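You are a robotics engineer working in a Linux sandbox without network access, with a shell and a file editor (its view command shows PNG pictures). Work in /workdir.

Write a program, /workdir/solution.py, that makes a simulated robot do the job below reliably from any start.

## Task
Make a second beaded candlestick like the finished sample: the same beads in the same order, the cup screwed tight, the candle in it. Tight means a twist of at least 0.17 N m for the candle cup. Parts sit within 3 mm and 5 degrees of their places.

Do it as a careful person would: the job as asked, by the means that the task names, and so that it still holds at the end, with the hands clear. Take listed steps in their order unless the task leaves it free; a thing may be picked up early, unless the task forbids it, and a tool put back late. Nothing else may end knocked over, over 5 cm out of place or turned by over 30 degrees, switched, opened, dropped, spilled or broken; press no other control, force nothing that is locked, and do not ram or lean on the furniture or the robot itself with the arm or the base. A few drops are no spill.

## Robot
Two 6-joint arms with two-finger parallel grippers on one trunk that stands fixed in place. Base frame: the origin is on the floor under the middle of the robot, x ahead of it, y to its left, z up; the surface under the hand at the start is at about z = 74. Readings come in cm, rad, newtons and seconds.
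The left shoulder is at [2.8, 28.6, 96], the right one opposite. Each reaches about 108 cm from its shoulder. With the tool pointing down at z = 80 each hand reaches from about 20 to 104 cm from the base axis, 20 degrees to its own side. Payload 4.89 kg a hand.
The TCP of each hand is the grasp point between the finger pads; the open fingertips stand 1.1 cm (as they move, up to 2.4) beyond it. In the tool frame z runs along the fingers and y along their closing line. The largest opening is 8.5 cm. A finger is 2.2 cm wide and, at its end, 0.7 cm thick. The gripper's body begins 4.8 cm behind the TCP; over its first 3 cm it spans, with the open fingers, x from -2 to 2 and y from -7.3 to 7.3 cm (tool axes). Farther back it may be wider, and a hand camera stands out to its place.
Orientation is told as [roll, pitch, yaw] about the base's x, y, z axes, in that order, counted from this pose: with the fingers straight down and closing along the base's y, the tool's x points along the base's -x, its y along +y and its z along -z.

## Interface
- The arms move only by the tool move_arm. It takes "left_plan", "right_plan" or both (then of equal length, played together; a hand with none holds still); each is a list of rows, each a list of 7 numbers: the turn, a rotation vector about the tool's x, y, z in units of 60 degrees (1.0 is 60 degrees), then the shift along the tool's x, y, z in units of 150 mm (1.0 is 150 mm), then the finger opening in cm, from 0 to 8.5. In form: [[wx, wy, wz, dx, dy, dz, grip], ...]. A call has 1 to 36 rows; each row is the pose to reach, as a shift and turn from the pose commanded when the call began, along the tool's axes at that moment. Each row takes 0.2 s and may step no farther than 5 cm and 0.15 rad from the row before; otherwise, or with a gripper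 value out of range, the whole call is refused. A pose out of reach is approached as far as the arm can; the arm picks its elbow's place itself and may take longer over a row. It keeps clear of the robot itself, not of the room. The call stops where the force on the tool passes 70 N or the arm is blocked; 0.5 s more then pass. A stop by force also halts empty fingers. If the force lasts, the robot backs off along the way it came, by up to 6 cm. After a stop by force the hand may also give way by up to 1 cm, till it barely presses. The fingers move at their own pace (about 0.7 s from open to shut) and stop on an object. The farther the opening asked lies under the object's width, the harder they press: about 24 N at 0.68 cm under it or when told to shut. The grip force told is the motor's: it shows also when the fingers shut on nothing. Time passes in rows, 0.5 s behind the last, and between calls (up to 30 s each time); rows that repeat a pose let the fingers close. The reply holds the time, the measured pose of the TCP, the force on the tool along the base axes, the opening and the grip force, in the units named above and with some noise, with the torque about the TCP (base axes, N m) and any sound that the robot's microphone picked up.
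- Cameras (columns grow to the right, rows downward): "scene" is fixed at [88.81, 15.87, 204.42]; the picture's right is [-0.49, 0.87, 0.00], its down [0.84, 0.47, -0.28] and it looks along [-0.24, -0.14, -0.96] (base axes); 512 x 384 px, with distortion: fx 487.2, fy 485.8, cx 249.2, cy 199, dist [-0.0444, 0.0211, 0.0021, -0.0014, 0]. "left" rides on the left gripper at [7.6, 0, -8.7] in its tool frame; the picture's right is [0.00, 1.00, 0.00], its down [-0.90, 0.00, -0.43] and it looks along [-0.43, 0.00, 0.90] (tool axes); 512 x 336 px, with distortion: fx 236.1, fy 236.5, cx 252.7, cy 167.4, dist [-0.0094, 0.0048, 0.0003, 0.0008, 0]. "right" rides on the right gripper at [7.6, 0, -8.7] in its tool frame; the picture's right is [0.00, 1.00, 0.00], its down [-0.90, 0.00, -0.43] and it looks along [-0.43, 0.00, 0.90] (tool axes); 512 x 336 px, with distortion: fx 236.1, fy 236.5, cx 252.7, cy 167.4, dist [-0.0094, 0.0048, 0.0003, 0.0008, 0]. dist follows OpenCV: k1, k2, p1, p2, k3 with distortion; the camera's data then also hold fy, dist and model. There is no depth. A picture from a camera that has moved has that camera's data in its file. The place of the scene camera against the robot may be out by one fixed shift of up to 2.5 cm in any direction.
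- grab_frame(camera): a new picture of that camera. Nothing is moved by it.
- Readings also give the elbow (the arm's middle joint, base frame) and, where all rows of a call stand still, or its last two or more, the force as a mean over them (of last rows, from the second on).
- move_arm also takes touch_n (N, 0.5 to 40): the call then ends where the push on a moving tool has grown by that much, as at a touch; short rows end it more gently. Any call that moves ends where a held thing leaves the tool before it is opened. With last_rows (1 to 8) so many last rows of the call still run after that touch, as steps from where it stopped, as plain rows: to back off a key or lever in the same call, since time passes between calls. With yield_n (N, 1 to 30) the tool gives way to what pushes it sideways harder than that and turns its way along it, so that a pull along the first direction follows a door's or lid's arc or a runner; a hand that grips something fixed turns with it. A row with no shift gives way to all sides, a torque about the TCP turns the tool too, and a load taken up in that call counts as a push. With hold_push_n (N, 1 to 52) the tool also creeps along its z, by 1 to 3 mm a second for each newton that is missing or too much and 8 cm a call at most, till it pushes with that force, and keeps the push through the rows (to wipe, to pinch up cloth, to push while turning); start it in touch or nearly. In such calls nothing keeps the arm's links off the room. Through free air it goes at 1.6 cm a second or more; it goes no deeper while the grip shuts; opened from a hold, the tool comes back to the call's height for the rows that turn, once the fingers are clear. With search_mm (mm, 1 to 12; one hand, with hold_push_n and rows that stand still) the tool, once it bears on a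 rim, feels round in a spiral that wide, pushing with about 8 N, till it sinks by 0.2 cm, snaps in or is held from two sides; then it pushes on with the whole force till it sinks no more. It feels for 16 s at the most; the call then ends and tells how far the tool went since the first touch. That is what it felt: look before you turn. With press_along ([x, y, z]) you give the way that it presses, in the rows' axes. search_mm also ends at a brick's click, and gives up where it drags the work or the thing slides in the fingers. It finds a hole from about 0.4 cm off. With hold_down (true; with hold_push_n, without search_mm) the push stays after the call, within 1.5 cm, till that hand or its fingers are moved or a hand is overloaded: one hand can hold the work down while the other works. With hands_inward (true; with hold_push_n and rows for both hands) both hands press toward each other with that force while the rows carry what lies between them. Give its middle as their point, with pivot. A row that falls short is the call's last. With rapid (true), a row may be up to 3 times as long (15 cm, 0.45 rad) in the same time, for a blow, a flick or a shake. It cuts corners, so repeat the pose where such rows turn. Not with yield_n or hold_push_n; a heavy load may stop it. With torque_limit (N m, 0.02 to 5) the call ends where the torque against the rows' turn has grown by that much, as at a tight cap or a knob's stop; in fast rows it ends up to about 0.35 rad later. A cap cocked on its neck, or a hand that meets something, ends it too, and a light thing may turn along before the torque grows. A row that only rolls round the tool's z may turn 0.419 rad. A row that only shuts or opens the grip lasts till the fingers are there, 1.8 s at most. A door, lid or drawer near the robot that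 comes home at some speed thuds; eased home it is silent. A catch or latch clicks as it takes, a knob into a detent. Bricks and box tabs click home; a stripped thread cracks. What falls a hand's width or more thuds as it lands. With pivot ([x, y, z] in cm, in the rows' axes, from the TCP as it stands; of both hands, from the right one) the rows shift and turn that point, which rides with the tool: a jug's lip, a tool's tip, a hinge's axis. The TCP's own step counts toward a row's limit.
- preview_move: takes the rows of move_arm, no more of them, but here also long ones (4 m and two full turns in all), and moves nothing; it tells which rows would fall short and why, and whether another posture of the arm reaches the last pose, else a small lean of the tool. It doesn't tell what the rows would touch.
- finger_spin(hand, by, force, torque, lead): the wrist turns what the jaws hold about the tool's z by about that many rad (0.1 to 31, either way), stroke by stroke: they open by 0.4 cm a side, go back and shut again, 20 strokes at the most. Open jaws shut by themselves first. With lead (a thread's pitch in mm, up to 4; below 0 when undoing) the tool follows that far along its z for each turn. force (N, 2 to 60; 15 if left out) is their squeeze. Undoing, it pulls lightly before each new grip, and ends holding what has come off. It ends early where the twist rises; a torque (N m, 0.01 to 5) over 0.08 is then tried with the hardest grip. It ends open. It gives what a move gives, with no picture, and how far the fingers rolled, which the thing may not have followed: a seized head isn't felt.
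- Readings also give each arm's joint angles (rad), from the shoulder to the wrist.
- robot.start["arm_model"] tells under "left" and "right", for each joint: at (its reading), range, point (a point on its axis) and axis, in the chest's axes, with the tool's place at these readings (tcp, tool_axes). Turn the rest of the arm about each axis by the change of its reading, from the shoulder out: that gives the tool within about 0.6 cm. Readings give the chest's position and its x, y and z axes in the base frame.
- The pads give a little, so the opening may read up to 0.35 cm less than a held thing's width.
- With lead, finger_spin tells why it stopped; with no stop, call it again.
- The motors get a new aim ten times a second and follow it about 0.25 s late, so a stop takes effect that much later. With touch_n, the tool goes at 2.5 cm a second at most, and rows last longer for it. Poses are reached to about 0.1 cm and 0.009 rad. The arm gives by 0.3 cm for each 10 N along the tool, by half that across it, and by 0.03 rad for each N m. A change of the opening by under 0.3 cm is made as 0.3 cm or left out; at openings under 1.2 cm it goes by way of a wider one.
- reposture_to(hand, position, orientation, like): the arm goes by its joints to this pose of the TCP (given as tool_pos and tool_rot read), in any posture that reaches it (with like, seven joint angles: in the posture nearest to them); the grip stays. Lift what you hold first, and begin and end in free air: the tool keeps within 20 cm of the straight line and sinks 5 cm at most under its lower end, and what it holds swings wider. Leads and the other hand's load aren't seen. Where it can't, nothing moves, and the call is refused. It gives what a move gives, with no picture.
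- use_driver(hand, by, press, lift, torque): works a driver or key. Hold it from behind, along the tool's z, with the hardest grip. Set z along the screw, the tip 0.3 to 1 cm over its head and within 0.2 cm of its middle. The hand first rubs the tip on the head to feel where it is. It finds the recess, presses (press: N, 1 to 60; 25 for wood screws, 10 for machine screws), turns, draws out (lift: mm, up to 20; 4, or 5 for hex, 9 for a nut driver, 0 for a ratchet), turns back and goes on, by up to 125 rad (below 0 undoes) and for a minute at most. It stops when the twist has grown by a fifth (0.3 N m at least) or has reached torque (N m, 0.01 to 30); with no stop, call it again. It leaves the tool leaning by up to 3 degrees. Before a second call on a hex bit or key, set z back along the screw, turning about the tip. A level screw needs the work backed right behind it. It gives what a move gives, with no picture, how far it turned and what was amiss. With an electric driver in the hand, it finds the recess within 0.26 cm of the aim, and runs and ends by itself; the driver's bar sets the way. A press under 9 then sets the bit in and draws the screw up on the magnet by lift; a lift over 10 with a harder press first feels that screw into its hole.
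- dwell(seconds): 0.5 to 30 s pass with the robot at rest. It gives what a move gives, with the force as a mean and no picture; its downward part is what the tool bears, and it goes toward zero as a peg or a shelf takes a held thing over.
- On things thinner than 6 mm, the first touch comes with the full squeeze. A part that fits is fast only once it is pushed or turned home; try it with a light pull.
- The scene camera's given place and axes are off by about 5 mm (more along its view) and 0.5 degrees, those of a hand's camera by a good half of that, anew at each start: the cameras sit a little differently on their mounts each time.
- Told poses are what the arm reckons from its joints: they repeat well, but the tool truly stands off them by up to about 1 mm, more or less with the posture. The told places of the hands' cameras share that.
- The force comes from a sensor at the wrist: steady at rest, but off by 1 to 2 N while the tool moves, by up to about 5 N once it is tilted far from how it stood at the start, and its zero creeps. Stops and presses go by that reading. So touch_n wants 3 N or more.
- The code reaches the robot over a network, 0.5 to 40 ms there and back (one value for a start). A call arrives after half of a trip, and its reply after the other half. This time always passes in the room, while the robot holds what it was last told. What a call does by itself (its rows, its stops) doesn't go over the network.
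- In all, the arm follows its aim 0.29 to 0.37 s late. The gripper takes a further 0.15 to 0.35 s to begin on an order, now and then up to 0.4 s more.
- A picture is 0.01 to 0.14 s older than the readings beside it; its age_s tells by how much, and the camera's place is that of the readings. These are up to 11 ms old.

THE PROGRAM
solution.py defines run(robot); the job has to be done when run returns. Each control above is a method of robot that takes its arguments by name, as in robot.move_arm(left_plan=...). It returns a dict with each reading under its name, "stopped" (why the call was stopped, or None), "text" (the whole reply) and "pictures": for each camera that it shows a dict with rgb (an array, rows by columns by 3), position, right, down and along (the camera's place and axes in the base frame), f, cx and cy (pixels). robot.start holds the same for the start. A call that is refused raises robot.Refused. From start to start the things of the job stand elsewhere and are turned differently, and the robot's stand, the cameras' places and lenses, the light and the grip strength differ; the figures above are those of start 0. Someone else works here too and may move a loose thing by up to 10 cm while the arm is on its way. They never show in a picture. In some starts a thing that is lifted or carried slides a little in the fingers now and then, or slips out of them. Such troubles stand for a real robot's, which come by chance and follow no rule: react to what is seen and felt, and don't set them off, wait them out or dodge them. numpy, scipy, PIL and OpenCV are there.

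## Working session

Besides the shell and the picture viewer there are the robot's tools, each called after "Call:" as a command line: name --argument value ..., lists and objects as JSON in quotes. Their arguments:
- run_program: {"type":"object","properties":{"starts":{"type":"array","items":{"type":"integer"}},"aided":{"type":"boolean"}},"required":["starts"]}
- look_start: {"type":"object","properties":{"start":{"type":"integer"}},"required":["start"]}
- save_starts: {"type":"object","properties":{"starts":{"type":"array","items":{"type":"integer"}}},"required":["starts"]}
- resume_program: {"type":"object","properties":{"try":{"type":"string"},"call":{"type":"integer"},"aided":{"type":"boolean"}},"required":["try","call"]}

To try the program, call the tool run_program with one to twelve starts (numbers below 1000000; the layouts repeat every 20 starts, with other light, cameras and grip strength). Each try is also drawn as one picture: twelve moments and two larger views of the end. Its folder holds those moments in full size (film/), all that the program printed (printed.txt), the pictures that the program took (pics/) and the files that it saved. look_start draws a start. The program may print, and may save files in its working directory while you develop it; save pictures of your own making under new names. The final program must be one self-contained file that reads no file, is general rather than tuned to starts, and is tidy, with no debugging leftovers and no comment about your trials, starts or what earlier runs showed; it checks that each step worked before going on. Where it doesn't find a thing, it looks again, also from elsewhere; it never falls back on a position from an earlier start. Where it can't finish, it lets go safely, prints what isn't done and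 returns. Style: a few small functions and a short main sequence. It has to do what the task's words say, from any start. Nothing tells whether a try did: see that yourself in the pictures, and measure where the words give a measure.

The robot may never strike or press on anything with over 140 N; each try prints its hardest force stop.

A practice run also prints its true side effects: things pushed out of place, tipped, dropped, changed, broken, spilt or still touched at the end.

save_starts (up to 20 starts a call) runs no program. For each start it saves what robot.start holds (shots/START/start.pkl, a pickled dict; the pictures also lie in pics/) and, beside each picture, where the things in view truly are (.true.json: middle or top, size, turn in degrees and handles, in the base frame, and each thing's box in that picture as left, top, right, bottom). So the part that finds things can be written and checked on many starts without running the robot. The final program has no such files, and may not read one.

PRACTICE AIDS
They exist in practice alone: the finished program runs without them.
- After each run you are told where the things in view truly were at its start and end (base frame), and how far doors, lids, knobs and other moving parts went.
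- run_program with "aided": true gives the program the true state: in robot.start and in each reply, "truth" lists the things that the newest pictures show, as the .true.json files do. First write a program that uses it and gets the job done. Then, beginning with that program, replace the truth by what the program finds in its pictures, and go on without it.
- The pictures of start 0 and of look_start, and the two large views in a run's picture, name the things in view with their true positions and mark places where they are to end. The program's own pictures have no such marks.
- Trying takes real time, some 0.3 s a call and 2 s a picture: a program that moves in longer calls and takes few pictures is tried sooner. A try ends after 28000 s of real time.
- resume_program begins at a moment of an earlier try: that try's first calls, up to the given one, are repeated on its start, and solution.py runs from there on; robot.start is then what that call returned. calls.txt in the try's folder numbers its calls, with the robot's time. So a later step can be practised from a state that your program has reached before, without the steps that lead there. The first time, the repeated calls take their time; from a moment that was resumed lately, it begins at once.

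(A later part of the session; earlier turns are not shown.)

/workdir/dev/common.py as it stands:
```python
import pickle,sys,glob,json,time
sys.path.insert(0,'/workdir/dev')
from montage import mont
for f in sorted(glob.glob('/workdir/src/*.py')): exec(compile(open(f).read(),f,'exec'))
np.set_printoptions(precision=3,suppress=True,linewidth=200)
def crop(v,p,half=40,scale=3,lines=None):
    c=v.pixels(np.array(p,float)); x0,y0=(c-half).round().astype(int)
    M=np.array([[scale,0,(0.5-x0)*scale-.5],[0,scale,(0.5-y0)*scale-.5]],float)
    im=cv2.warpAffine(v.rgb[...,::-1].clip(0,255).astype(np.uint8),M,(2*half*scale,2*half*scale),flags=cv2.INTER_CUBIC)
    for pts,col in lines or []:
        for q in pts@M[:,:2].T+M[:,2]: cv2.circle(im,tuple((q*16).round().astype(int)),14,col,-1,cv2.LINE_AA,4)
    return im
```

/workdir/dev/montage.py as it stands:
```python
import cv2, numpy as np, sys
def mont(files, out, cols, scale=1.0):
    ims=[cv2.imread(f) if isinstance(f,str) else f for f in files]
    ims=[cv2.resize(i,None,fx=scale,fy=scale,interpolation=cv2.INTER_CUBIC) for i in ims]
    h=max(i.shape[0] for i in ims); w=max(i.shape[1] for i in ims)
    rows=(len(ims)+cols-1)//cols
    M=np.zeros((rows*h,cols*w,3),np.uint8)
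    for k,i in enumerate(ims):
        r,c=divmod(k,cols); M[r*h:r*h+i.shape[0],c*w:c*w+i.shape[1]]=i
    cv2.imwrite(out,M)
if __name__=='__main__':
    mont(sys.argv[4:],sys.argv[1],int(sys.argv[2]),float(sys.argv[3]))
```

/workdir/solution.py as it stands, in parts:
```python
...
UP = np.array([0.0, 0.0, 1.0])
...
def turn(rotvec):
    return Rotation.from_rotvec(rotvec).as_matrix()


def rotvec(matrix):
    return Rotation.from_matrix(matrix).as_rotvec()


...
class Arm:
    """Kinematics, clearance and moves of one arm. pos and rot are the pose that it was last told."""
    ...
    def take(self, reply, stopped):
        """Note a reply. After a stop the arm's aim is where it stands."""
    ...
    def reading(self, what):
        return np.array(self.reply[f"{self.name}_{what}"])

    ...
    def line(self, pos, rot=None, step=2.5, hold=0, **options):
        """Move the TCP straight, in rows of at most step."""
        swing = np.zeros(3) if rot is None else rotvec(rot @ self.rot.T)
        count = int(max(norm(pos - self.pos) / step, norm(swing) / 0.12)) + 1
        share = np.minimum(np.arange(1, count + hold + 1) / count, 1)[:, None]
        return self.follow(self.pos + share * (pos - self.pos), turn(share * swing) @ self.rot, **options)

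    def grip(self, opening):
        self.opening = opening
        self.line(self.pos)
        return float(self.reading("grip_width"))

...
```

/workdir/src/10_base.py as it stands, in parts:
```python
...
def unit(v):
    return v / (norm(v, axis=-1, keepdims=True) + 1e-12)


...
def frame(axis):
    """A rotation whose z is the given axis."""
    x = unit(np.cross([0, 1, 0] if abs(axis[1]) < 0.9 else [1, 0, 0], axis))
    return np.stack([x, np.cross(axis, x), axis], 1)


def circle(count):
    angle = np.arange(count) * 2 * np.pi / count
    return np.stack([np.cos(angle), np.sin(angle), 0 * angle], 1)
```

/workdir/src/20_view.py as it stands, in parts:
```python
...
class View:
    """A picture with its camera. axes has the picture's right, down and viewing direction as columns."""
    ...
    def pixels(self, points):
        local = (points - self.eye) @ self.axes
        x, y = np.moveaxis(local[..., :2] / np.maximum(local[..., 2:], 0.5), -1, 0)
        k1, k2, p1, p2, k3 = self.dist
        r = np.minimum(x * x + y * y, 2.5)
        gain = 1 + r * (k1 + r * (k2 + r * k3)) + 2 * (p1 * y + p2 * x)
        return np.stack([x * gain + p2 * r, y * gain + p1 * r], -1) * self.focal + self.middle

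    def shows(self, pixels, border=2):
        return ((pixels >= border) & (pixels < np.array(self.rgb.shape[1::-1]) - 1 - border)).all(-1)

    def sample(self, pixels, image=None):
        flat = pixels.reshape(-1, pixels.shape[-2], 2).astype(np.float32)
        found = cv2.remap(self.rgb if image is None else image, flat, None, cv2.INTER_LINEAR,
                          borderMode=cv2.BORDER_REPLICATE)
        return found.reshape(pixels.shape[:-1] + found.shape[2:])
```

```bash
cd /workdir && cat > dev/exp.py <<'EOF'
def run(robot):
    a=Arm(robot,'left'); a.opening=4.4
    def tr():
        r=robot.grab_frame(camera='left'); T={t['name']:t for t in r['truth']}
        return [(T[n]['centre'],T[n]['yaw']) for n in('bare candlestick foot','candle cup') if n in T]
    def spin(tq):
        r=robot.finger_spin(hand='left',by=3,force=15,torque=tq,lead=1.0); a.take(r,True); print(tq,[l for l in r['text'].split('\n') if not l.startswith(('left_','right_','chest'))],tr())
    spin(.4)
    a.grip(0)
    for tq in (.2,.2,.25):
        p,R=a.pos,a.rot
        ok=a.line(a.pos,a.rot@turn(UP*0.2),torque_limit=tq); print(tq,ok,a.reply['stopped'],a.reading('torque'),rotvec(R.T@a.measured[1]),tr())
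        a.grip(4.4); a.grip(0)
    a.grip(4.4)
    for tq in (.6,.9,1.4): spin(tq)
EOF
cat src/*.py dev/exp.py > solution.py
```

```text
(no output)
```

Call:
resume_program --try "007_start28" --call 192 --aided true

```text
start 28: the program ran to its end; ended at 455 s after 22 calls; force stops 0; side effects: none; picture: runs/010_start28/film.png
truly, at the start (base frame, cm): bare candlestick foot middle [47.4, 36.1, 83.3], turned -84.0 degrees; black disc bead middle [42.0, 22.3, 75.2], turned 120.0 degrees; teal round bead middle [35.5, 59.7, 75.8], turned 37.0 degrees; small yellow bead middle [31.7, 67.1, 74.9], turned -55.0 degrees; white barrel bead middle [59.7, 17.7, 75.3], turned -124.0 degrees; pink disc bead middle [47.0, 59.6, 75.2], turned -157.0 degrees; purple round bead middle [37.0, 21.1, 75.8], turned 90.0 degrees; small orange bead middle [33.6, 51.1, 75.5], turned 0.0 degrees; white disc bead middle [46.7, 69.1, 74.6], turned -102.0 degrees; candle middle [51.0, 13.9, 78.9], turned 90.0 degrees; candle cup middle [53.8, 23.5, 76.4], turned 166.0 degrees; small green bead middle [44.0, 13.9, 75.5], turned 90.0 degrees; grey bead board middle [44.0, 17.5, 75.0], turned -90.0 degrees; finished sample candlestick middle [69.5, 29.5, 88.0], turned -101.0 degrees
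truly, at the end (base frame, cm): bare candlestick foot middle [47.1, 36.2, 83.3], turned 32.0 degrees; black disc bead middle [47.2, 36.1, 77.0], turned -122.0 degrees; teal round bead middle [47.1, 36.1, 78.9], turned 162.0 degrees; small yellow bead middle [47.1, 36.1, 81.1], turned 9.0 degrees; pink disc bead middle [47.1, 36.2, 85.3], turned -49.0 degrees; purple round bead middle [47.1, 36.2, 87.2], turned -157.0 degrees; white disc bead middle [47.1, 36.2, 91.0], turned 13.0 degrees; candle middle [51.0, 13.9, 78.9], turned 90.0 degrees; candle cup middle [47.1, 36.2, 93.5], turned -118.0 degrees; red round bead middle [44.3, 53.3, 75.8], turned 92.0 degrees; finished sample candlestick middle [69.5, 29.5, 88.0], turned -101.0 degrees; grey bead board middle [44.0, 17.5, 75.0], turned -90.0 degrees; beige bead board middle [44.2, 56.9, 74.6], turned -88.0 degrees; small green bead middle [44.0, 13.9, 75.5], turned 90.0 degrees
0.4 ['clock: 353.7', 'fingers rolled: 0.611', 'strokes: 2', 'stopped: the twist at the wrist rose to the torque asked for'] [([47.4, 36.1, 83.3], -85.0), ([47.4, 36.1, 93.5], 136.0)]
0.2 False stopped in row 2 (left hand): the torque grew by the amount asked; the commanded pose is now the measured one [ 0.06 -0.08 -0.33] [-1.07998542e-04 -1.73476511e-18  1.19995140e-02] [([47.4, 36.1, 83.3], -85.0), ([47.4, 36.1, 93.5], 135.0)]
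0.2 False stopped in row 2 (left hand): the torque grew by the amount asked; the commanded pose is now the measured one [ 0.02 -0.14 -0.33] [-1.15175945e-04  1.36698967e-18  1.27969817e-02] [([47.4, 36.1, 83.3], -85.0), ([47.4, 36.1, 93.5], 134.0)]
0.25 False stopped in row 2 (left hand): the torque grew by the amount asked; the commanded pose is now the measured one [ 0.07  0.02 -0.33] [-3.84519809e-05 -1.49882274e-18  4.27232696e-03] [([47.4, 36.1, 83.3], -85.0), ([47.4, 36.1, 93.5], 134.0)]
0.6 ['clock: 402.0', 'fingers rolled: 2.967', 'strokes: 5', 'stopped: it turns too hard, or the strokes slip, at about 0.39 N m'] [([47.4, 36.1, 83.3], -158.0), ([47.4, 36.1, 93.5], 56.0)]
0.9 ['clock: 438.5', 'fingers rolled: 3.002', 'strokes: 5'] [([47.5, 36.0, 83.3], 117.0), ([47.5, 36.0, 93.5], -31.0)]
1.4 ['clock: 455.0', 'fingers rolled: 3.002', 'strokes: 2'] [([47.1, 36.2, 83.3], 32.0), ([47.1, 36.2, 93.5], -118.0)]
```

```bash
cd /workdir
cat > dev/t2.py <<'EOF'
from common import *
L=pickle.load(open('runs/007_start28/log.pkl','rb'))
ims=[]
for tag in('rodtop','rod','after'):
    for l in L:
        if l['tag']==tag and l['name'] in('black disc bead','teal round bead','small yellow bead','white barrel bead','white disc bead','candle cup'):
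            im=np.ascontiguousarray(l['pic']['rgb'][...,::-1][20:300,186:326]); ims.append(cv2.resize(im,None,fx=1.8,fy=1.8,interpolation=cv2.INTER_CUBIC))
mont(ims,'view/a.png',6)
EOF
python3 dev/t2.py
```

```text
(no output)
```

View /workdir/view/a.png

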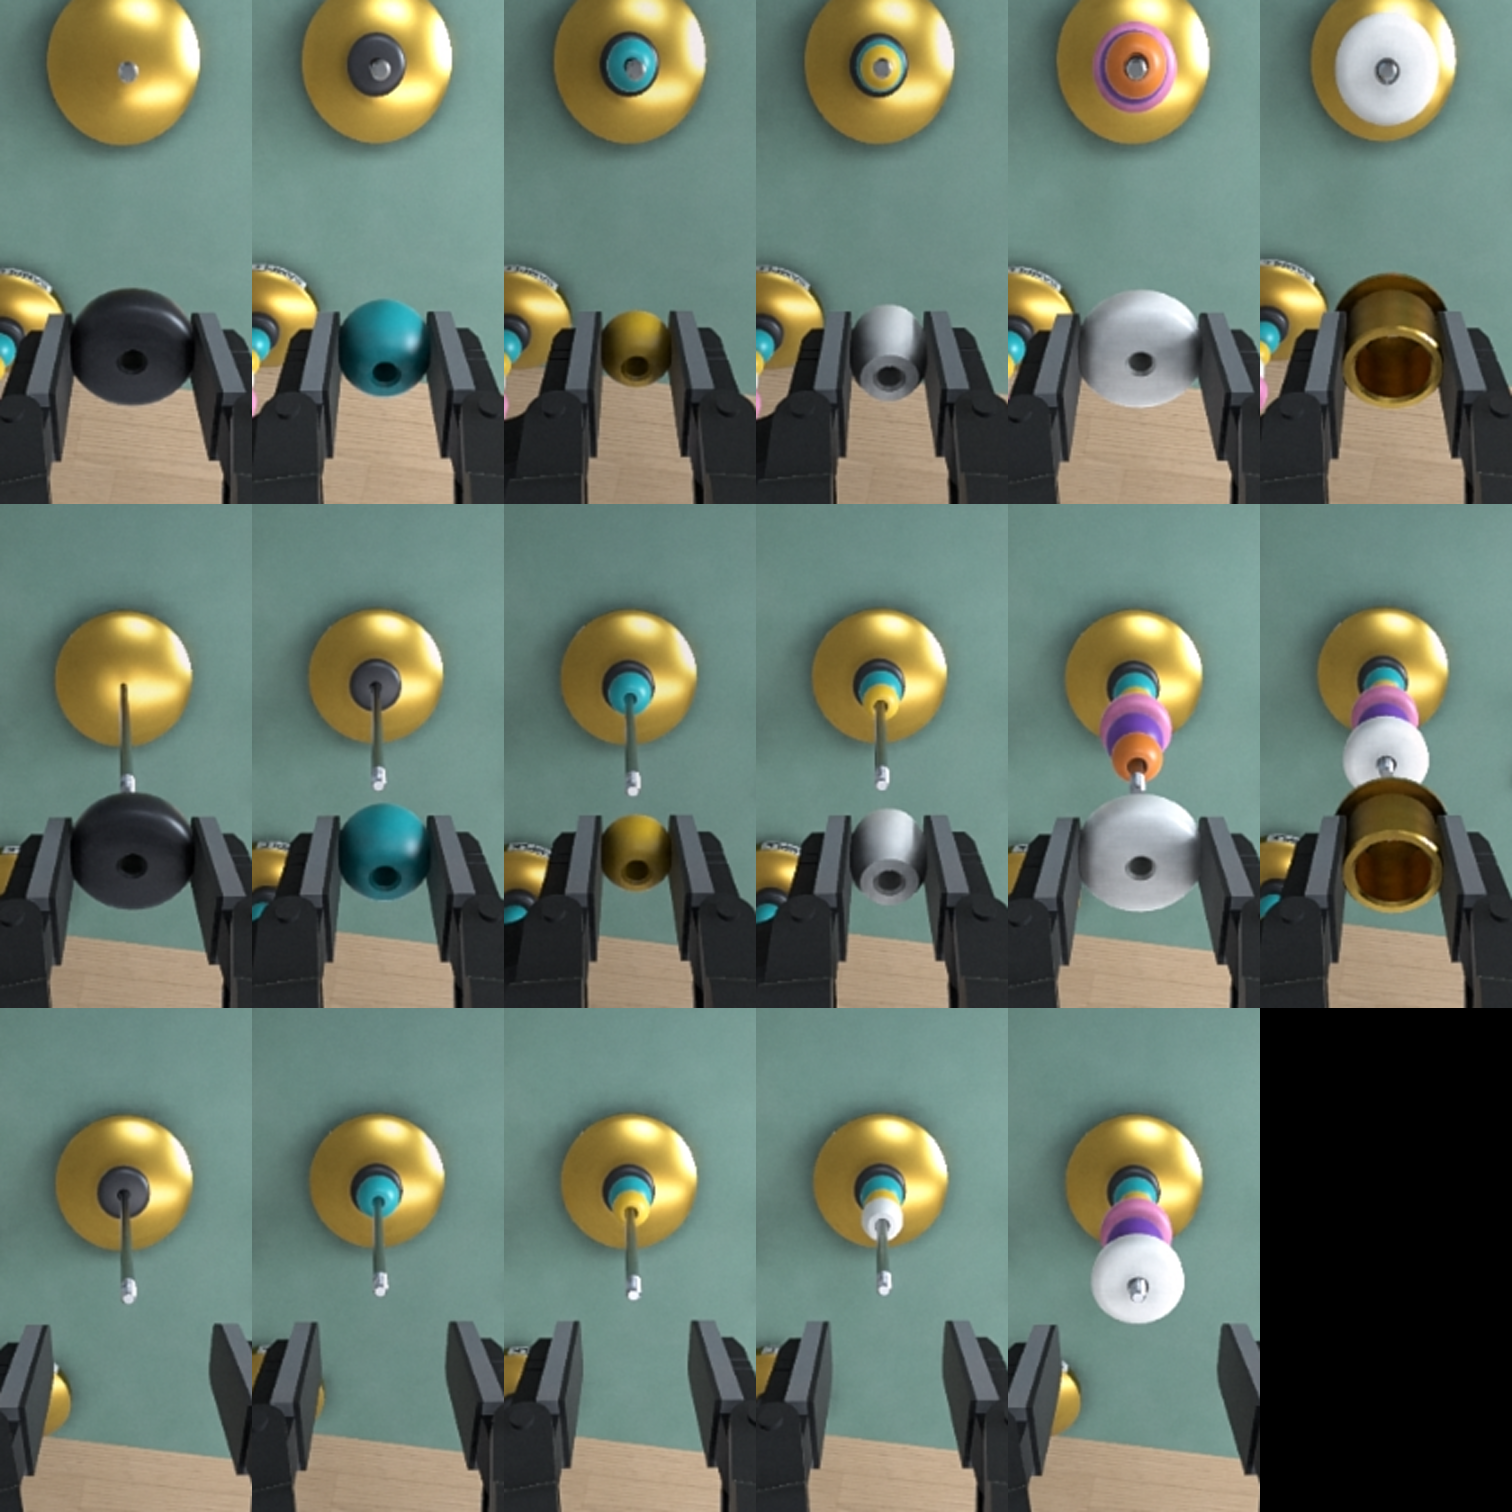

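```bash
cd /workdir && cat > dev/t4.py <<'EOF'
from common import *
def matcol(rgb):
    r,g,b=np.moveaxis(np.log(rgb+4),-1,0)
    m=(g-r>.12)&(g-r<.5)&(g-b>-.08)&(g-b<.3)&(rgb[...,1]>45)
    return np.median(rgb[m],0),m.mean()
for d in sorted(glob.glob('runs/006*'))+sorted(glob.glob('runs/005*')):
    L=pickle.load(open(d+'/log.pkl','rb'))
    for cam in('scene','left','right'):
        M=np.array([np.append(*matcol(l['pic']['rgb'].astype(float))) for l in L if l['cam']==cam])
        if not len(M): continue
        u=np.log(M[:,[0,2]]/M[:,1:2])
        print(d[-8:],cam,'G',M[:,1].min(),M[:,1].max(),'u',u.mean(0),u.std(0),'share',M[:,3].min().round(2))
for s in range(20):
    st=pickle.load(open(f'shots/{s}/start.pkl','rb'))
    print(s,[(np.round(matcol(p['rgb'].astype(float))[0]).tolist(),round(float(matcol(p['rgb'].astype(float))[1]),2)) for p in st['pictures'].values()])
EOF
python3 dev/t4.py
```

```text
start100 scene G 130.0 130.0 u [-0.272 -0.088] [0. 0.] share 0.33
start100 left G 138.0 169.0 u [-0.308 -0.042] [0.005 0.005] share 0.29
start100 right G 106.0 144.0 u [-0.284 -0.068] [0.006 0.004] share 0.3
start122 scene G 141.0 141.0 u [-0.276 -0.081] [0. 0.] share 0.25
start122 left G 117.0 134.0 u [-0.218 -0.111] [0.007 0.007] share 0.31
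start122 right G 104.0 130.0 u [-0.303 -0.076] [0.007 0.006] share 0.3
start143 scene G 123.0 123.0 u [-0.29  -0.085] [0. 0.] share 0.34
start143 left G 133.0 160.0 u [-0.331 -0.052] [0.006 0.006] share 0.33
start143 right G 104.0 132.0 u [-0.316 -0.064] [0.007 0.006] share 0.29
start166 scene G 140.0 140.0 u [-0.297 -0.044] [0. 0.] share 0.29
start166 left G 126.0 160.0 u [-0.304 -0.07 ] [0.004 0.005] share 0.31
start166 right G 110.0 149.0 u [-0.255 -0.081] [0.004 0.005] share 0.25
start188 scene G 137.0 137.0 u [-0.276 -0.068] [0. 0.] share 0.32
start188 left G 125.0 154.0 u [-0.308 -0.05 ] [0.008 0.006] share 0.31
start188 right G 100.0 124.0 u [-0.233 -0.102] [0.006 0.004] share 0.28
start211 scene G 129.0 129.0 u [-0.245 -0.089] [0. 0.] share 0.17
start211 left G 134.0 163.0 u [-0.276 -0.075] [0.005 0.005] share 0.23
start211 right G 115.0 147.0 u [-0.273 -0.042] [0.005 0.005] share 0.28
start232 scene G 126.0 126.0 u [-0.314 -0.091] [0. 0.] share 0.27
start232 left G 135.0 176.0 u [-0.295 -0.048] [0.003 0.006] share 0.31
start232 right G 110.0 139.0 u [-0.251 -0.096] [0.006 0.004] share 0.29
start257 scene G 138.0 138.0 u [-0.353  0.   ] [0. 0.] share 0.25
start257 left G 120.0 154.0 u [-0.269 -0.049] [0.008 0.006] share 0.27
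start257 right G 116.0 154.0 u [-0.285 -0.039] [0.004 0.003] share 0.29
_start21 scene G 136.0 136.0 u [-0.298 -0.068] [0. 0.] share 0.29
_start21 left G 123.0 165.0 u [-0.274 -0.075] [0.005 0.007] share 0.28
_start21 right G 106.0 140.0 u [-0.262 -0.059] [0.005 0.004] share 0.21
_start47 scene G 152.0 152.0 u [-0.279 -0.097] [0. 0.] share 0.16
_start47 left G 140.0 171.0 u [-0.298 -0.065] [0.007 0.008] share 0.25
_start47 right G 113.0 144.0 u [-0.264 -0.098] [0.005 0.005] share 0.3
_start70 scene G 131.0 131.0 u [-0.29  -0.063] [0. 0.] share 0.17
_start70 left G 141.0 174.0 u [-0.293 -0.072] [0.006 0.007] share 0.31
_start70 right G 106.0 135.0 u [-0.307 -0.048] [0.005 0.005] share 0.28
_start93 scene G 151.0 151.0 u [-0.189  0.058] [0. 0.] share 0.01
_start93 left G 120.0 143.0 u [-0.289 -0.095] [0.006 0.01 ] share 0.3
_start93 right G 103.0 139.0 u [-0.274 -0.123] [0.005 0.004] share 0.28
0 [([100.0, 132.0, 124.0], 0.2), ([97.0, 123.0, 112.0], 0.3), ([97.0, 131.0, 125.0], 0.29)]
1 [([106.0, 143.0, 135.0], 0.31), ([99.0, 126.0, 111.0], 0.23), ([117.0, 152.0, 140.0], 0.32)]
2 [([101.0, 133.0, 123.0], 0.24), ([102.0, 134.0, 123.0], 0.35), ([111.0, 152.0, 144.0], 0.25)]
3 [([106.0, 142.0, 131.0], 0.24), ([92.0, 125.0, 119.0], 0.39), ([112.0, 151.0, 143.0], 0.24)]
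4 [([95.0, 132.0, 126.0], 0.24), ([84.0, 115.0, 109.0], 0.37), ([101.0, 133.0, 124.0], 0.17)]
5 [([98.0, 126.0, 113.0], 0.21), ([99.0, 126.0, 115.0], 0.34), ([102.0, 133.0, 120.0], 0.22)]
6 [([104.0, 135.0, 128.0], 0.2), ([102.0, 132.0, 121.0], 0.3), ([103.0, 134.0, 123.0], 0.27)]
7 [([94.0, 126.0, 117.0], 0.3), ([92.0, 124.0, 114.0], 0.31), ([83.0, 113.0, 106.0], 0.25)]
8 [([108.0, 138.0, 127.0], 0.27), ([109.0, 136.0, 119.0], 0.25), ([117.0, 144.0, 129.0], 0.09)]
9 [([106.0, 132.0, 116.0], 0.29), ([109.0, 129.0, 111.0], 0.31), ([113.0, 148.0, 135.0], 0.2)]
10 [([99.0, 133.0, 125.0], 0.3), ([102.0, 140.0, 137.0], 0.35), ([109.0, 143.0, 133.0], 0.31)]
11 [([116.0, 145.0, 133.0], 0.17), ([92.0, 119.0, 108.0], 0.33), ([114.0, 146.0, 137.0], 0.19)]
12 [([106.0, 139.0, 130.0], 0.29), ([91.0, 123.0, 117.0], 0.36), ([106.0, 144.0, 138.0], 0.21)]
13 [([103.0, 136.0, 125.0], 0.3), ([95.0, 126.0, 120.0], 0.36), ([98.0, 127.0, 117.0], 0.24)]
14 [([97.0, 132.0, 124.0], 0.23), ([118.0, 149.0, 135.0], 0.38), ([117.0, 157.0, 148.0], 0.28)]
15 [([101.0, 132.0, 123.0], 0.3), ([109.0, 142.0, 130.0], 0.33), ([108.0, 141.0, 132.0], 0.22)]
16 [([103.0, 135.0, 121.0], 0.22), ([97.0, 123.0, 110.0], 0.31), ([107.0, 144.0, 133.0], 0.21)]
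17 [([108.0, 144.0, 135.0], 0.19), ([102.0, 136.0, 128.0], 0.29), ([101.0, 130.0, 118.0], 0.24)]
18 [([104.0, 138.0, 129.0], 0.2), ([107.0, 146.0, 138.0], 0.34), ([92.0, 133.0, 129.0], 0.29)]
19 [([110.0, 144.0, 134.0], 0.22), ([100.0, 134.0, 127.0], 0.29), ([90.0, 125.0, 121.0], 0.29)]
```

```bash
cd /workdir && cat > dev/t2.py <<'EOF'
from common import *
ims=[]
for d in sorted(glob.glob('runs/006*'))+sorted(glob.glob('runs/005*')):
    L=pickle.load(open(d+'/log.pkl','rb'))
    ims+=[np.ascontiguousarray(l['pic']['rgb'][...,::-1]) for l in L if l['cam']=='scene'][:1]
mont(ims,'view/a.png',3)
EOF
python3 dev/t2.py
```

```text
(no output)
```

View /workdir/view/a.png

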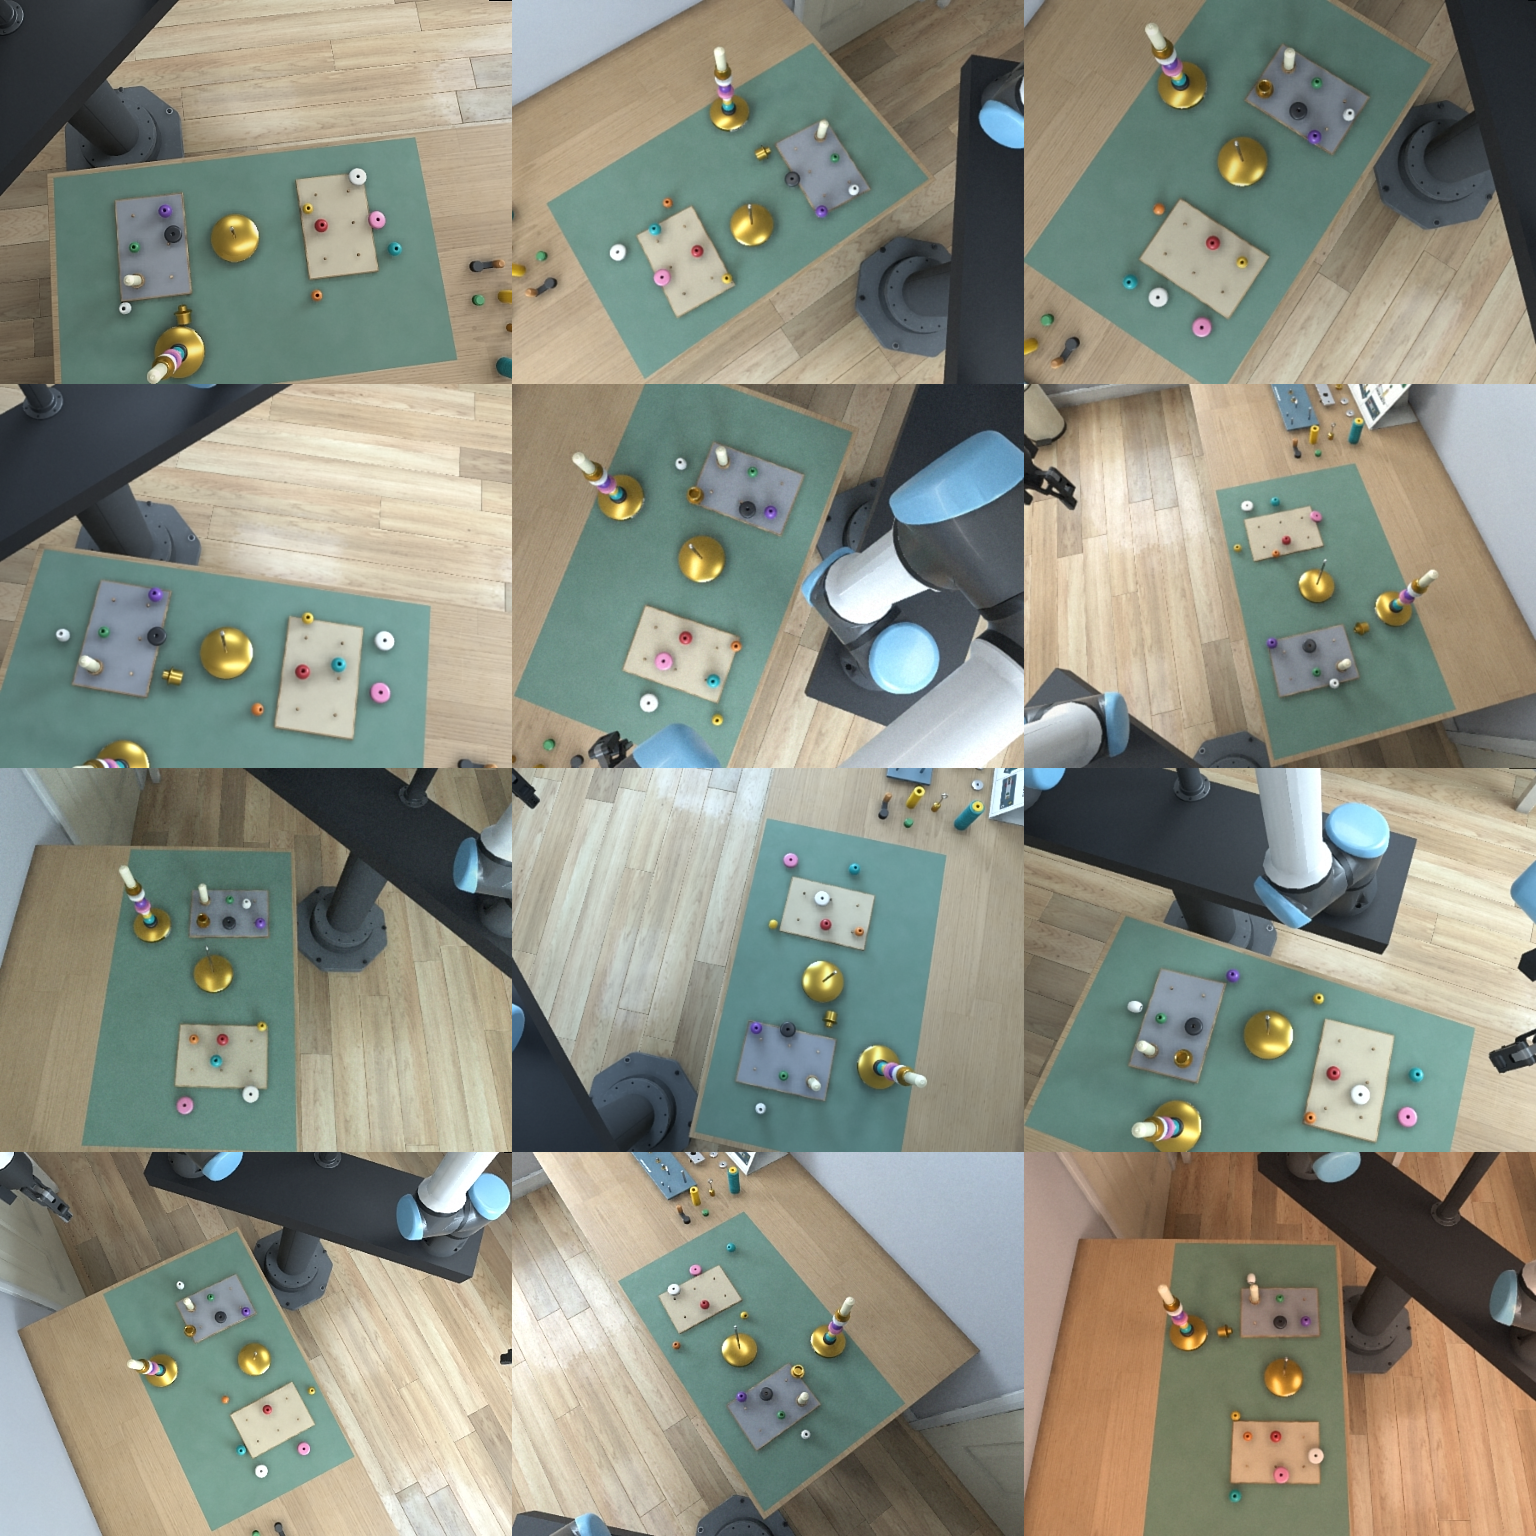

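Call:
save_starts --starts '[300,301,302,303,304,305,306,307,308,309,310,311,312,313,314,315,316,317,318,319]'

```text
shots/300: start.pkl, pics/000_scene.true.json, pics/000_right.true.json, pics/000_left.true.json
shots/301: start.pkl, pics/000_scene.true.json, pics/000_right.true.json, pics/000_left.true.json
shots/302: start.pkl, pics/000_scene.true.json, pics/000_right.true.json, pics/000_left.true.json
shots/303: start.pkl, pics/000_scene.true.json, pics/000_right.true.json, pics/000_left.true.json
shots/304: start.pkl, pics/000_scene.true.json, pics/000_right.true.json, pics/000_left.true.json
shots/305: start.pkl, pics/000_scene.true.json, pics/000_right.true.json, pics/000_left.true.json
shots/306: start.pkl, pics/000_scene.true.json, pics/000_right.true.json, pics/000_left.true.json
shots/307: start.pkl, pics/000_scene.true.json, pics/000_right.true.json, pics/000_left.true.json
shots/308: start.pkl, pics/000_scene.true.json, pics/000_right.true.json, pics/000_left.true.json
shots/309: start.pkl, pics/000_scene.true.json, pics/000_right.true.json, pics/000_left.true.json
shots/310: start.pkl, pics/000_scene.true.json, pics/000_right.true.json, pics/000_left.true.json
shots/311: start.pkl, pics/000_scene.true.json, pics/000_right.true.json, pics/000_left.true.json
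shots/312: start.pkl, pics/000_scene.true.json, pics/000_right.true.json, pics/000_left.true.json
shots/313: start.pkl, pics/000_scene.true.json, pics/000_right.true.json, pics/000_left.true.json
shots/314: start.pkl, pics/000_scene.true.json, pics/000_right.true.json, pics/000_left.true.json
shots/315: start.pkl, pics/000_scene.true.json, pics/000_right.true.json, pics/000_left.true.json
shots/316: start.pkl, pics/000_scene.true.json, pics/000_right.true.json, pics/000_left.true.json
shots/317: start.pkl, pics/000_scene.true.json, pics/000_right.true.json, pics/000_left.true.json
shots/318: start.pkl, pics/000_scene.true.json, pics/000_right.true.json, pics/000_left.true.json
shots/319: start.pkl, pics/000_scene.true.json, pics/000_right.true.json, pics/000_left.true.json
```

Call:
save_starts --starts '[420,421,422,423,424,425,426,427,428,429,430,431,432,433,434,435,436,437,438,439]'

```text
shots/420: start.pkl, pics/000_scene.true.json, pics/000_right.true.json, pics/000_left.true.json
shots/421: start.pkl, pics/000_scene.true.json, pics/000_right.true.json, pics/000_left.true.json
shots/422: start.pkl, pics/000_scene.true.json, pics/000_right.true.json, pics/000_left.true.json
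shots/423: start.pkl, pics/000_scene.true.json, pics/000_right.true.json, pics/000_left.true.json
shots/424: start.pkl, pics/000_scene.true.json, pics/000_right.true.json, pics/000_left.true.json
shots/425: start.pkl, pics/000_scene.true.json, pics/000_right.true.json, pics/000_left.true.json
shots/426: start.pkl, pics/000_scene.true.json, pics/000_right.true.json, pics/000_left.true.json
shots/427: start.pkl, pics/000_scene.true.json, pics/000_right.true.json, pics/000_left.true.json
shots/428: start.pkl, pics/000_scene.true.json, pics/000_right.true.json, pics/000_left.true.json
shots/429: start.pkl, pics/000_scene.true.json, pics/000_right.true.json, pics/000_left.true.json
shots/430: start.pkl, pics/000_scene.true.json, pics/000_right.true.json, pics/000_left.true.json
shots/431: start.pkl, pics/000_scene.true.json, pics/000_right.true.json, pics/000_left.true.json
shots/432: start.pkl, pics/000_scene.true.json, pics/000_right.true.json, pics/000_left.true.json
shots/433: start.pkl, pics/000_scene.true.json, pics/000_right.true.json, pics/000_left.true.json
shots/434: start.pkl, pics/000_scene.true.json, pics/000_right.true.json, pics/000_left.true.json
shots/435: start.pkl, pics/000_scene.true.json, pics/000_right.true.json, pics/000_left.true.json
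shots/436: start.pkl, pics/000_scene.true.json, pics/000_right.true.json, pics/000_left.true.json
shots/437: start.pkl, pics/000_scene.true.json, pics/000_right.true.json, pics/000_left.true.json
shots/438: start.pkl, pics/000_scene.true.json, pics/000_right.true.json, pics/000_left.true.json
shots/439: start.pkl, pics/000_scene.true.json, pics/000_right.true.json, pics/000_left.true.json
```

```bash
cd /workdir && cat > dev/t2.py <<'EOF'
from common import *
ims=[]
S=list(range(300,320))+list(range(420,440))
for s in S:
    st=pickle.load(open(f'shots/{s}/start.pkl','rb'))
    for c in('scene','left','right'):
        ims.append(cv2.resize(np.ascontiguousarray(st['pictures'][c]['rgb'][...,::-1]),(128,90),interpolation=cv2.INTER_AREA))
mont(ims,'view/a.png',12)
EOF
python3 dev/t2.py
```

```text
(no output)
```

View /workdir/view/a.png

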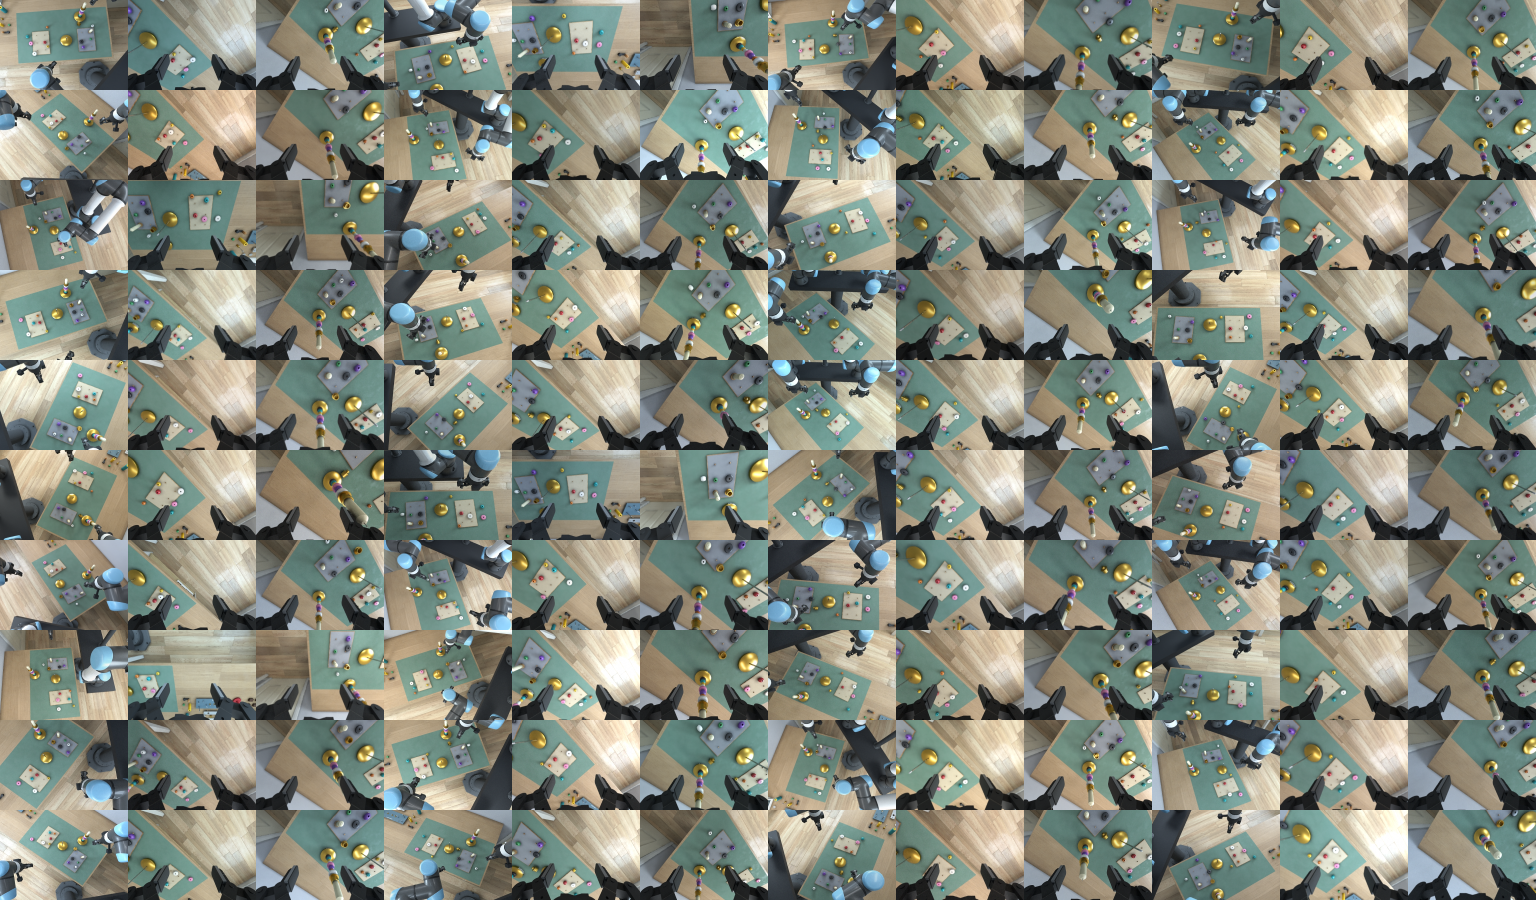

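```bash
cd /workdir && cat > dev/t4.py <<'EOF'
from common import *
MAT=np.array([100.,133,123])
def mat_colour(rgb):
    small=cv2.resize(rgb,None,fx=.25,fy=.25,interpolation=cv2.INTER_AREA).reshape(-1,3)
    tone=np.log((small+2)/MAT); tint=tone[:,[0,2]]-tone[:,1:2]
    weight=np.exp(-12*np.maximum(tint.sum(1),0))*(np.abs(tint)<.4).all(1)*(tone[:,1]>-.8)
    count,*edges=np.histogram2d(*tint.T,bins=40,range=[(-.4,.4)]*2,weights=weight)
    peak=np.array(np.unravel_index(cv2.GaussianBlur(count,(0,0),1).argmax(),count.shape))*.02-.39
    m=norm(tint-peak,axis=1)<.04
    return np.median(small[m],0),m.mean()
def feats(rgb):
    s=rgb.sum(-1)+30
    return np.stack([(rgb[...,0]-rgb[...,1])/s,(rgb[...,1]-rgb[...,2])/s,np.log(s/386)],-1)
cams,objs,shp=pickle.load(open('dev/bundle_lin.pkl','rb'))
D={}
def add(v,truth,close):
    col,sh=mat_colour(v.rgb); F=feats(v.rgb*MAT/col)
    for t in truth:
        n=t['name']; c=np.array(t['centre']); r=t['size'][0]/2
        if 'sample' in n: continue
        if 'foot' in n: c=c-UP*8; r=4.5
        if 'board' in n: r=5
        if n=='candle': r=.6
        px=v.pixels(c)
        if not v.shows(px,25) or (px[1]>185 and abs(px[0]-253)>50) or px[1]>280: continue
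        B=frame(unit(c-v.eye)); P=np.concatenate([circle(12)*r*k for k in(.4,.55,.7)])@B.T+c
        D.setdefault(n,[]).append(v.sample(v.pixels(P)[None],F)[0])
    D.setdefault('mat',[]).append(F[np.random.randint(0,190,60),np.random.randint(0,512,60)])
for d in sorted(glob.glob('runs/006*')):
    for l in pickle.load(open(d+'/log.pkl','rb')):
        if l['cam']=='scene': continue
        v=View(l['pic']); x=cams[(d[-3:],l['cam'])]; rot=l['pose'][1]; v.eye=v.eye+rot@x[:3]; v.axes=turn(rot@x[3:6]/100)@v.axes
        add(v,l['truth'],1)
import matplotlib; matplotlib.use('Agg'); import matplotlib.pyplot as plt
f,ax=plt.subplots(1,2,figsize=(18,9))
col={'black':'k','teal':'c','yellow':'gold','white b':'silver','pink':'hotpink','purple':'purple','orange':'darkorange','white d':'lightblue','cup':'saddlebrown','foot':'olive','red r':'r','green':'g','beige':'tan','grey':'slategray','mat':'lightgreen','candle':'b'}
for n,v in sorted(D.items(),key=lambda kv:kv[0]!='mat'):
    v=np.concatenate(v); k=[c for key,c in col.items() if key in n][0]; v2=v[np.random.choice(len(v),3000 if n=='mat' else 700)]
    ax[0].scatter(v2[:,0],v2[:,1],s=3,c=k); ax[1].scatter(v2[:,1],v2[:,2],s=3,c=k)
    print(f'{n:24s}',len(v),np.median(v,0),(np.percentile(v,85,0)-np.percentile(v,15,0))/2)
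plt.tight_layout(); plt.savefig('view/a.png',dpi=85)
for s in sorted(glob.glob('shots/*')):
    st=pickle.load(open(f'{s}/start.pkl','rb'))
    for c,p in st['pictures'].items():
        m,sh=mat_colour(p['rgb'].astype(np.float32)); u=np.log(m/MAT)
        if sh<.1 or abs(u[1])>.2 or abs(u[0]-u[2])>.15: print(s,c,m,round(sh,2))
EOF
python3 dev/t4.py
```

```text
Traceback (most recent call last):
  File "/workdir/dev/t4.py", line 34, in <module>
    import matplotlib; matplotlib.use('Agg'); import matplotlib.pyplot as plt
    ^^^^^^^^^^^^^^^^^
ModuleNotFoundError: No module named 'matplotlib'
```

View /workdir/view/a.png

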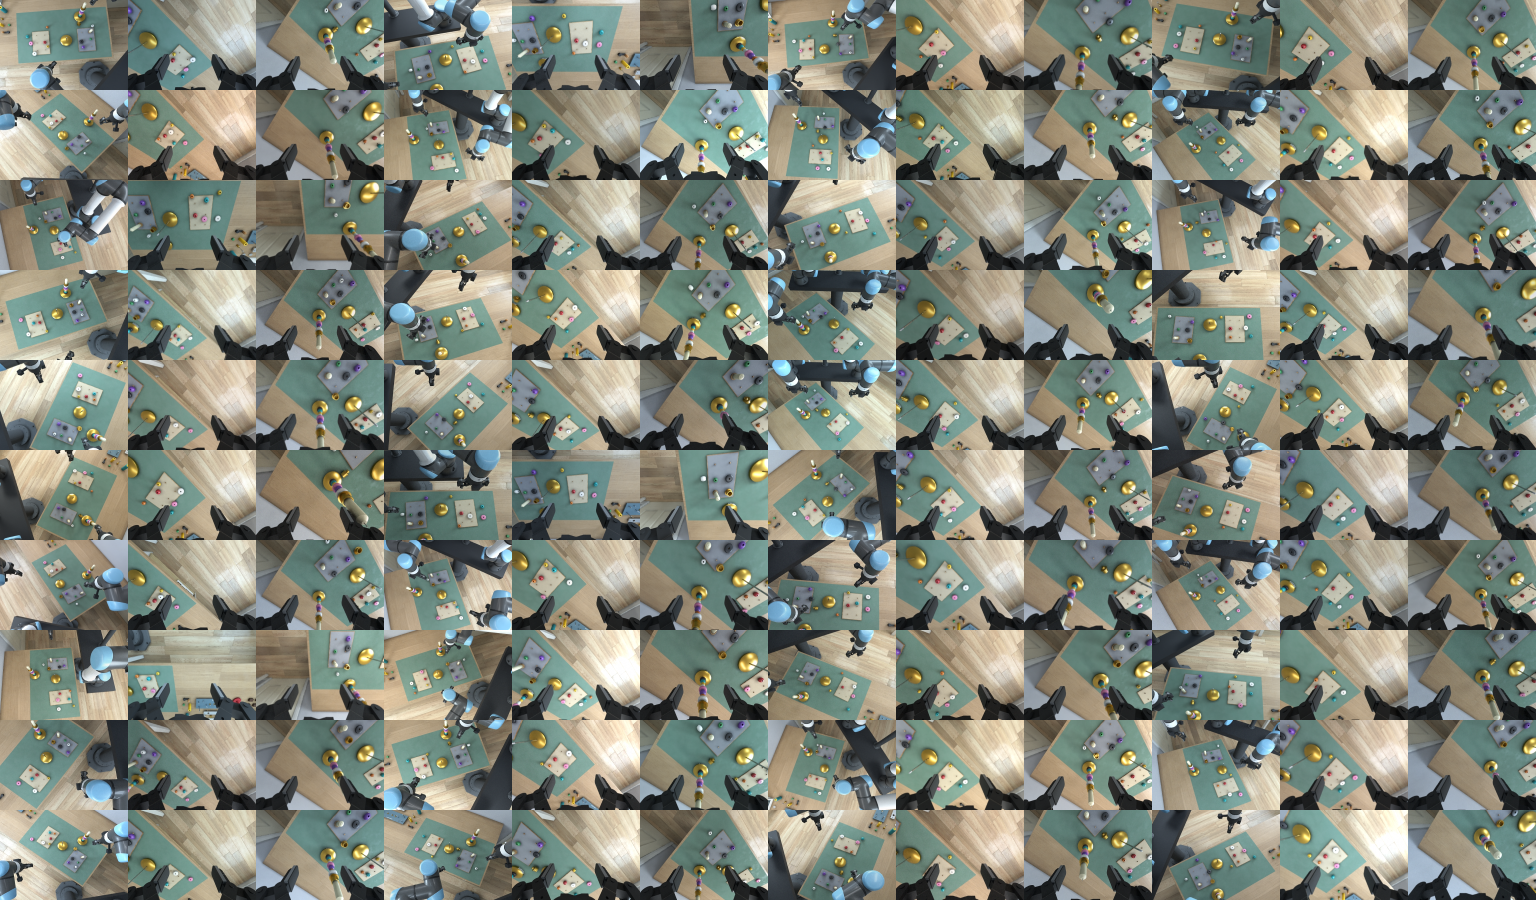

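```bash
cd /workdir && python3 - <<'EOF'
s=open('dev/t4.py').read()
i=s.index('import matplotlib'); j=s.index("for s in sorted(glob.glob('shots")
s=s[:i]+'''im=np.full((800,1600,3),255,np.uint8)
col={'black':(0,0,0),'teal':(200,200,0),'yellow':(0,215,255),'white b':(170,170,170),'pink':(200,120,255),'purple':(160,0,130),'orange':(0,120,255),'white d':(255,200,150),'cup':(20,60,130),'foot':(0,130,130),'red r':(0,0,255),'green':(0,140,0),'beige':(140,180,210),'grey':(140,110,100),'mat':(140,240,140),'candle':(255,0,0)}
for g in np.arange(-.4,.51,.1):
    cv2.line(im,(int(350+900*g),0),(int(350+900*g),800),(230,)*3); cv2.line(im,(0,int(480-900*g)),(800,int(480-900*g)),(230,)*3)
for n,v in sorted(D.items(),key=lambda kv:kv[0]!='mat'):
    v=np.concatenate(v); k=[c for key,c in col.items() if key in n][0]; v2=v[np.random.choice(len(v),3000 if n=='mat' else 900)]
    for x,y,z in v2: cv2.circle(im,(int(350+900*x),int(480-900*y)),1,k,-1); cv2.circle(im,(int(1120+900*y),int(280-300*z)),1,k,-1)
    print(f'{n:24s}',len(v),np.median(v,0),(np.percentile(v,85,0)-np.percentile(v,15,0))/2)
cv2.imwrite('view/a.png',im)
'''+s[j:]
open('dev/t4.py','w').write(s)
EOF
python3 dev/t4.py
```

```text
mat                      17280 [-0.078  0.027  0.022] [0.054 0.016 0.216]
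bare candlestick foot    4212 [0.065 0.198 0.04 ] [0.023 0.026 0.352]
teal round bead          2736 [-0.257 -0.017 -0.176] [0.038 0.009 0.323]
small yellow bead        2520 [ 0.063  0.234 -0.052] [0.015 0.032 0.329]
pink disc bead           2556 [ 0.123 -0.072  0.333] [0.016 0.007 0.199]
small orange bead        3312 [ 0.183  0.134 -0.154] [0.031 0.024 0.33 ]
white disc bead          2772 [-0.011  0.003  0.554] [0.008 0.006 0.134]
red round bead           3276 [ 0.304 -0.018 -0.37 ] [0.051 0.009 0.316]
beige bead board         3204 [0.005 0.033 0.315] [0.035 0.017 0.27 ]
white barrel bead        2520 [-0.02  -0.003  0.516] [0.005 0.005 0.266]
candle cup               4320 [ 0.072  0.206 -0.463] [0.045 0.039 0.413]
black disc bead          3816 [-0.022 -0.025 -0.548] [0.007 0.008 0.256]
purple round bead        2664 [ 0.083 -0.229 -0.166] [0.013 0.025 0.32 ]
grey bead board          3348 [-0.025 -0.022  0.098] [0.005 0.005 0.19 ]
small green bead         3096 [-0.214  0.133 -0.27 ] [0.034 0.023 0.328]
candle                   2340 [-0.011  0.039  0.464] [0.005 0.011 0.312]Traceback (most recent call last):
  File "/workdir/dev/t4.py", line 39, in <module>
    v=np.concatenate(v); k=[c for key,c in col.items() if key in n][0]; v2=v[np.random.choice(len(v),3000 if n=='mat' else 900)]
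                           ~~~~~~~~~~~~~~~~~~~~~~~~~~~~~~~~~~~~~~~~^^^
IndexError: list index out of range
```

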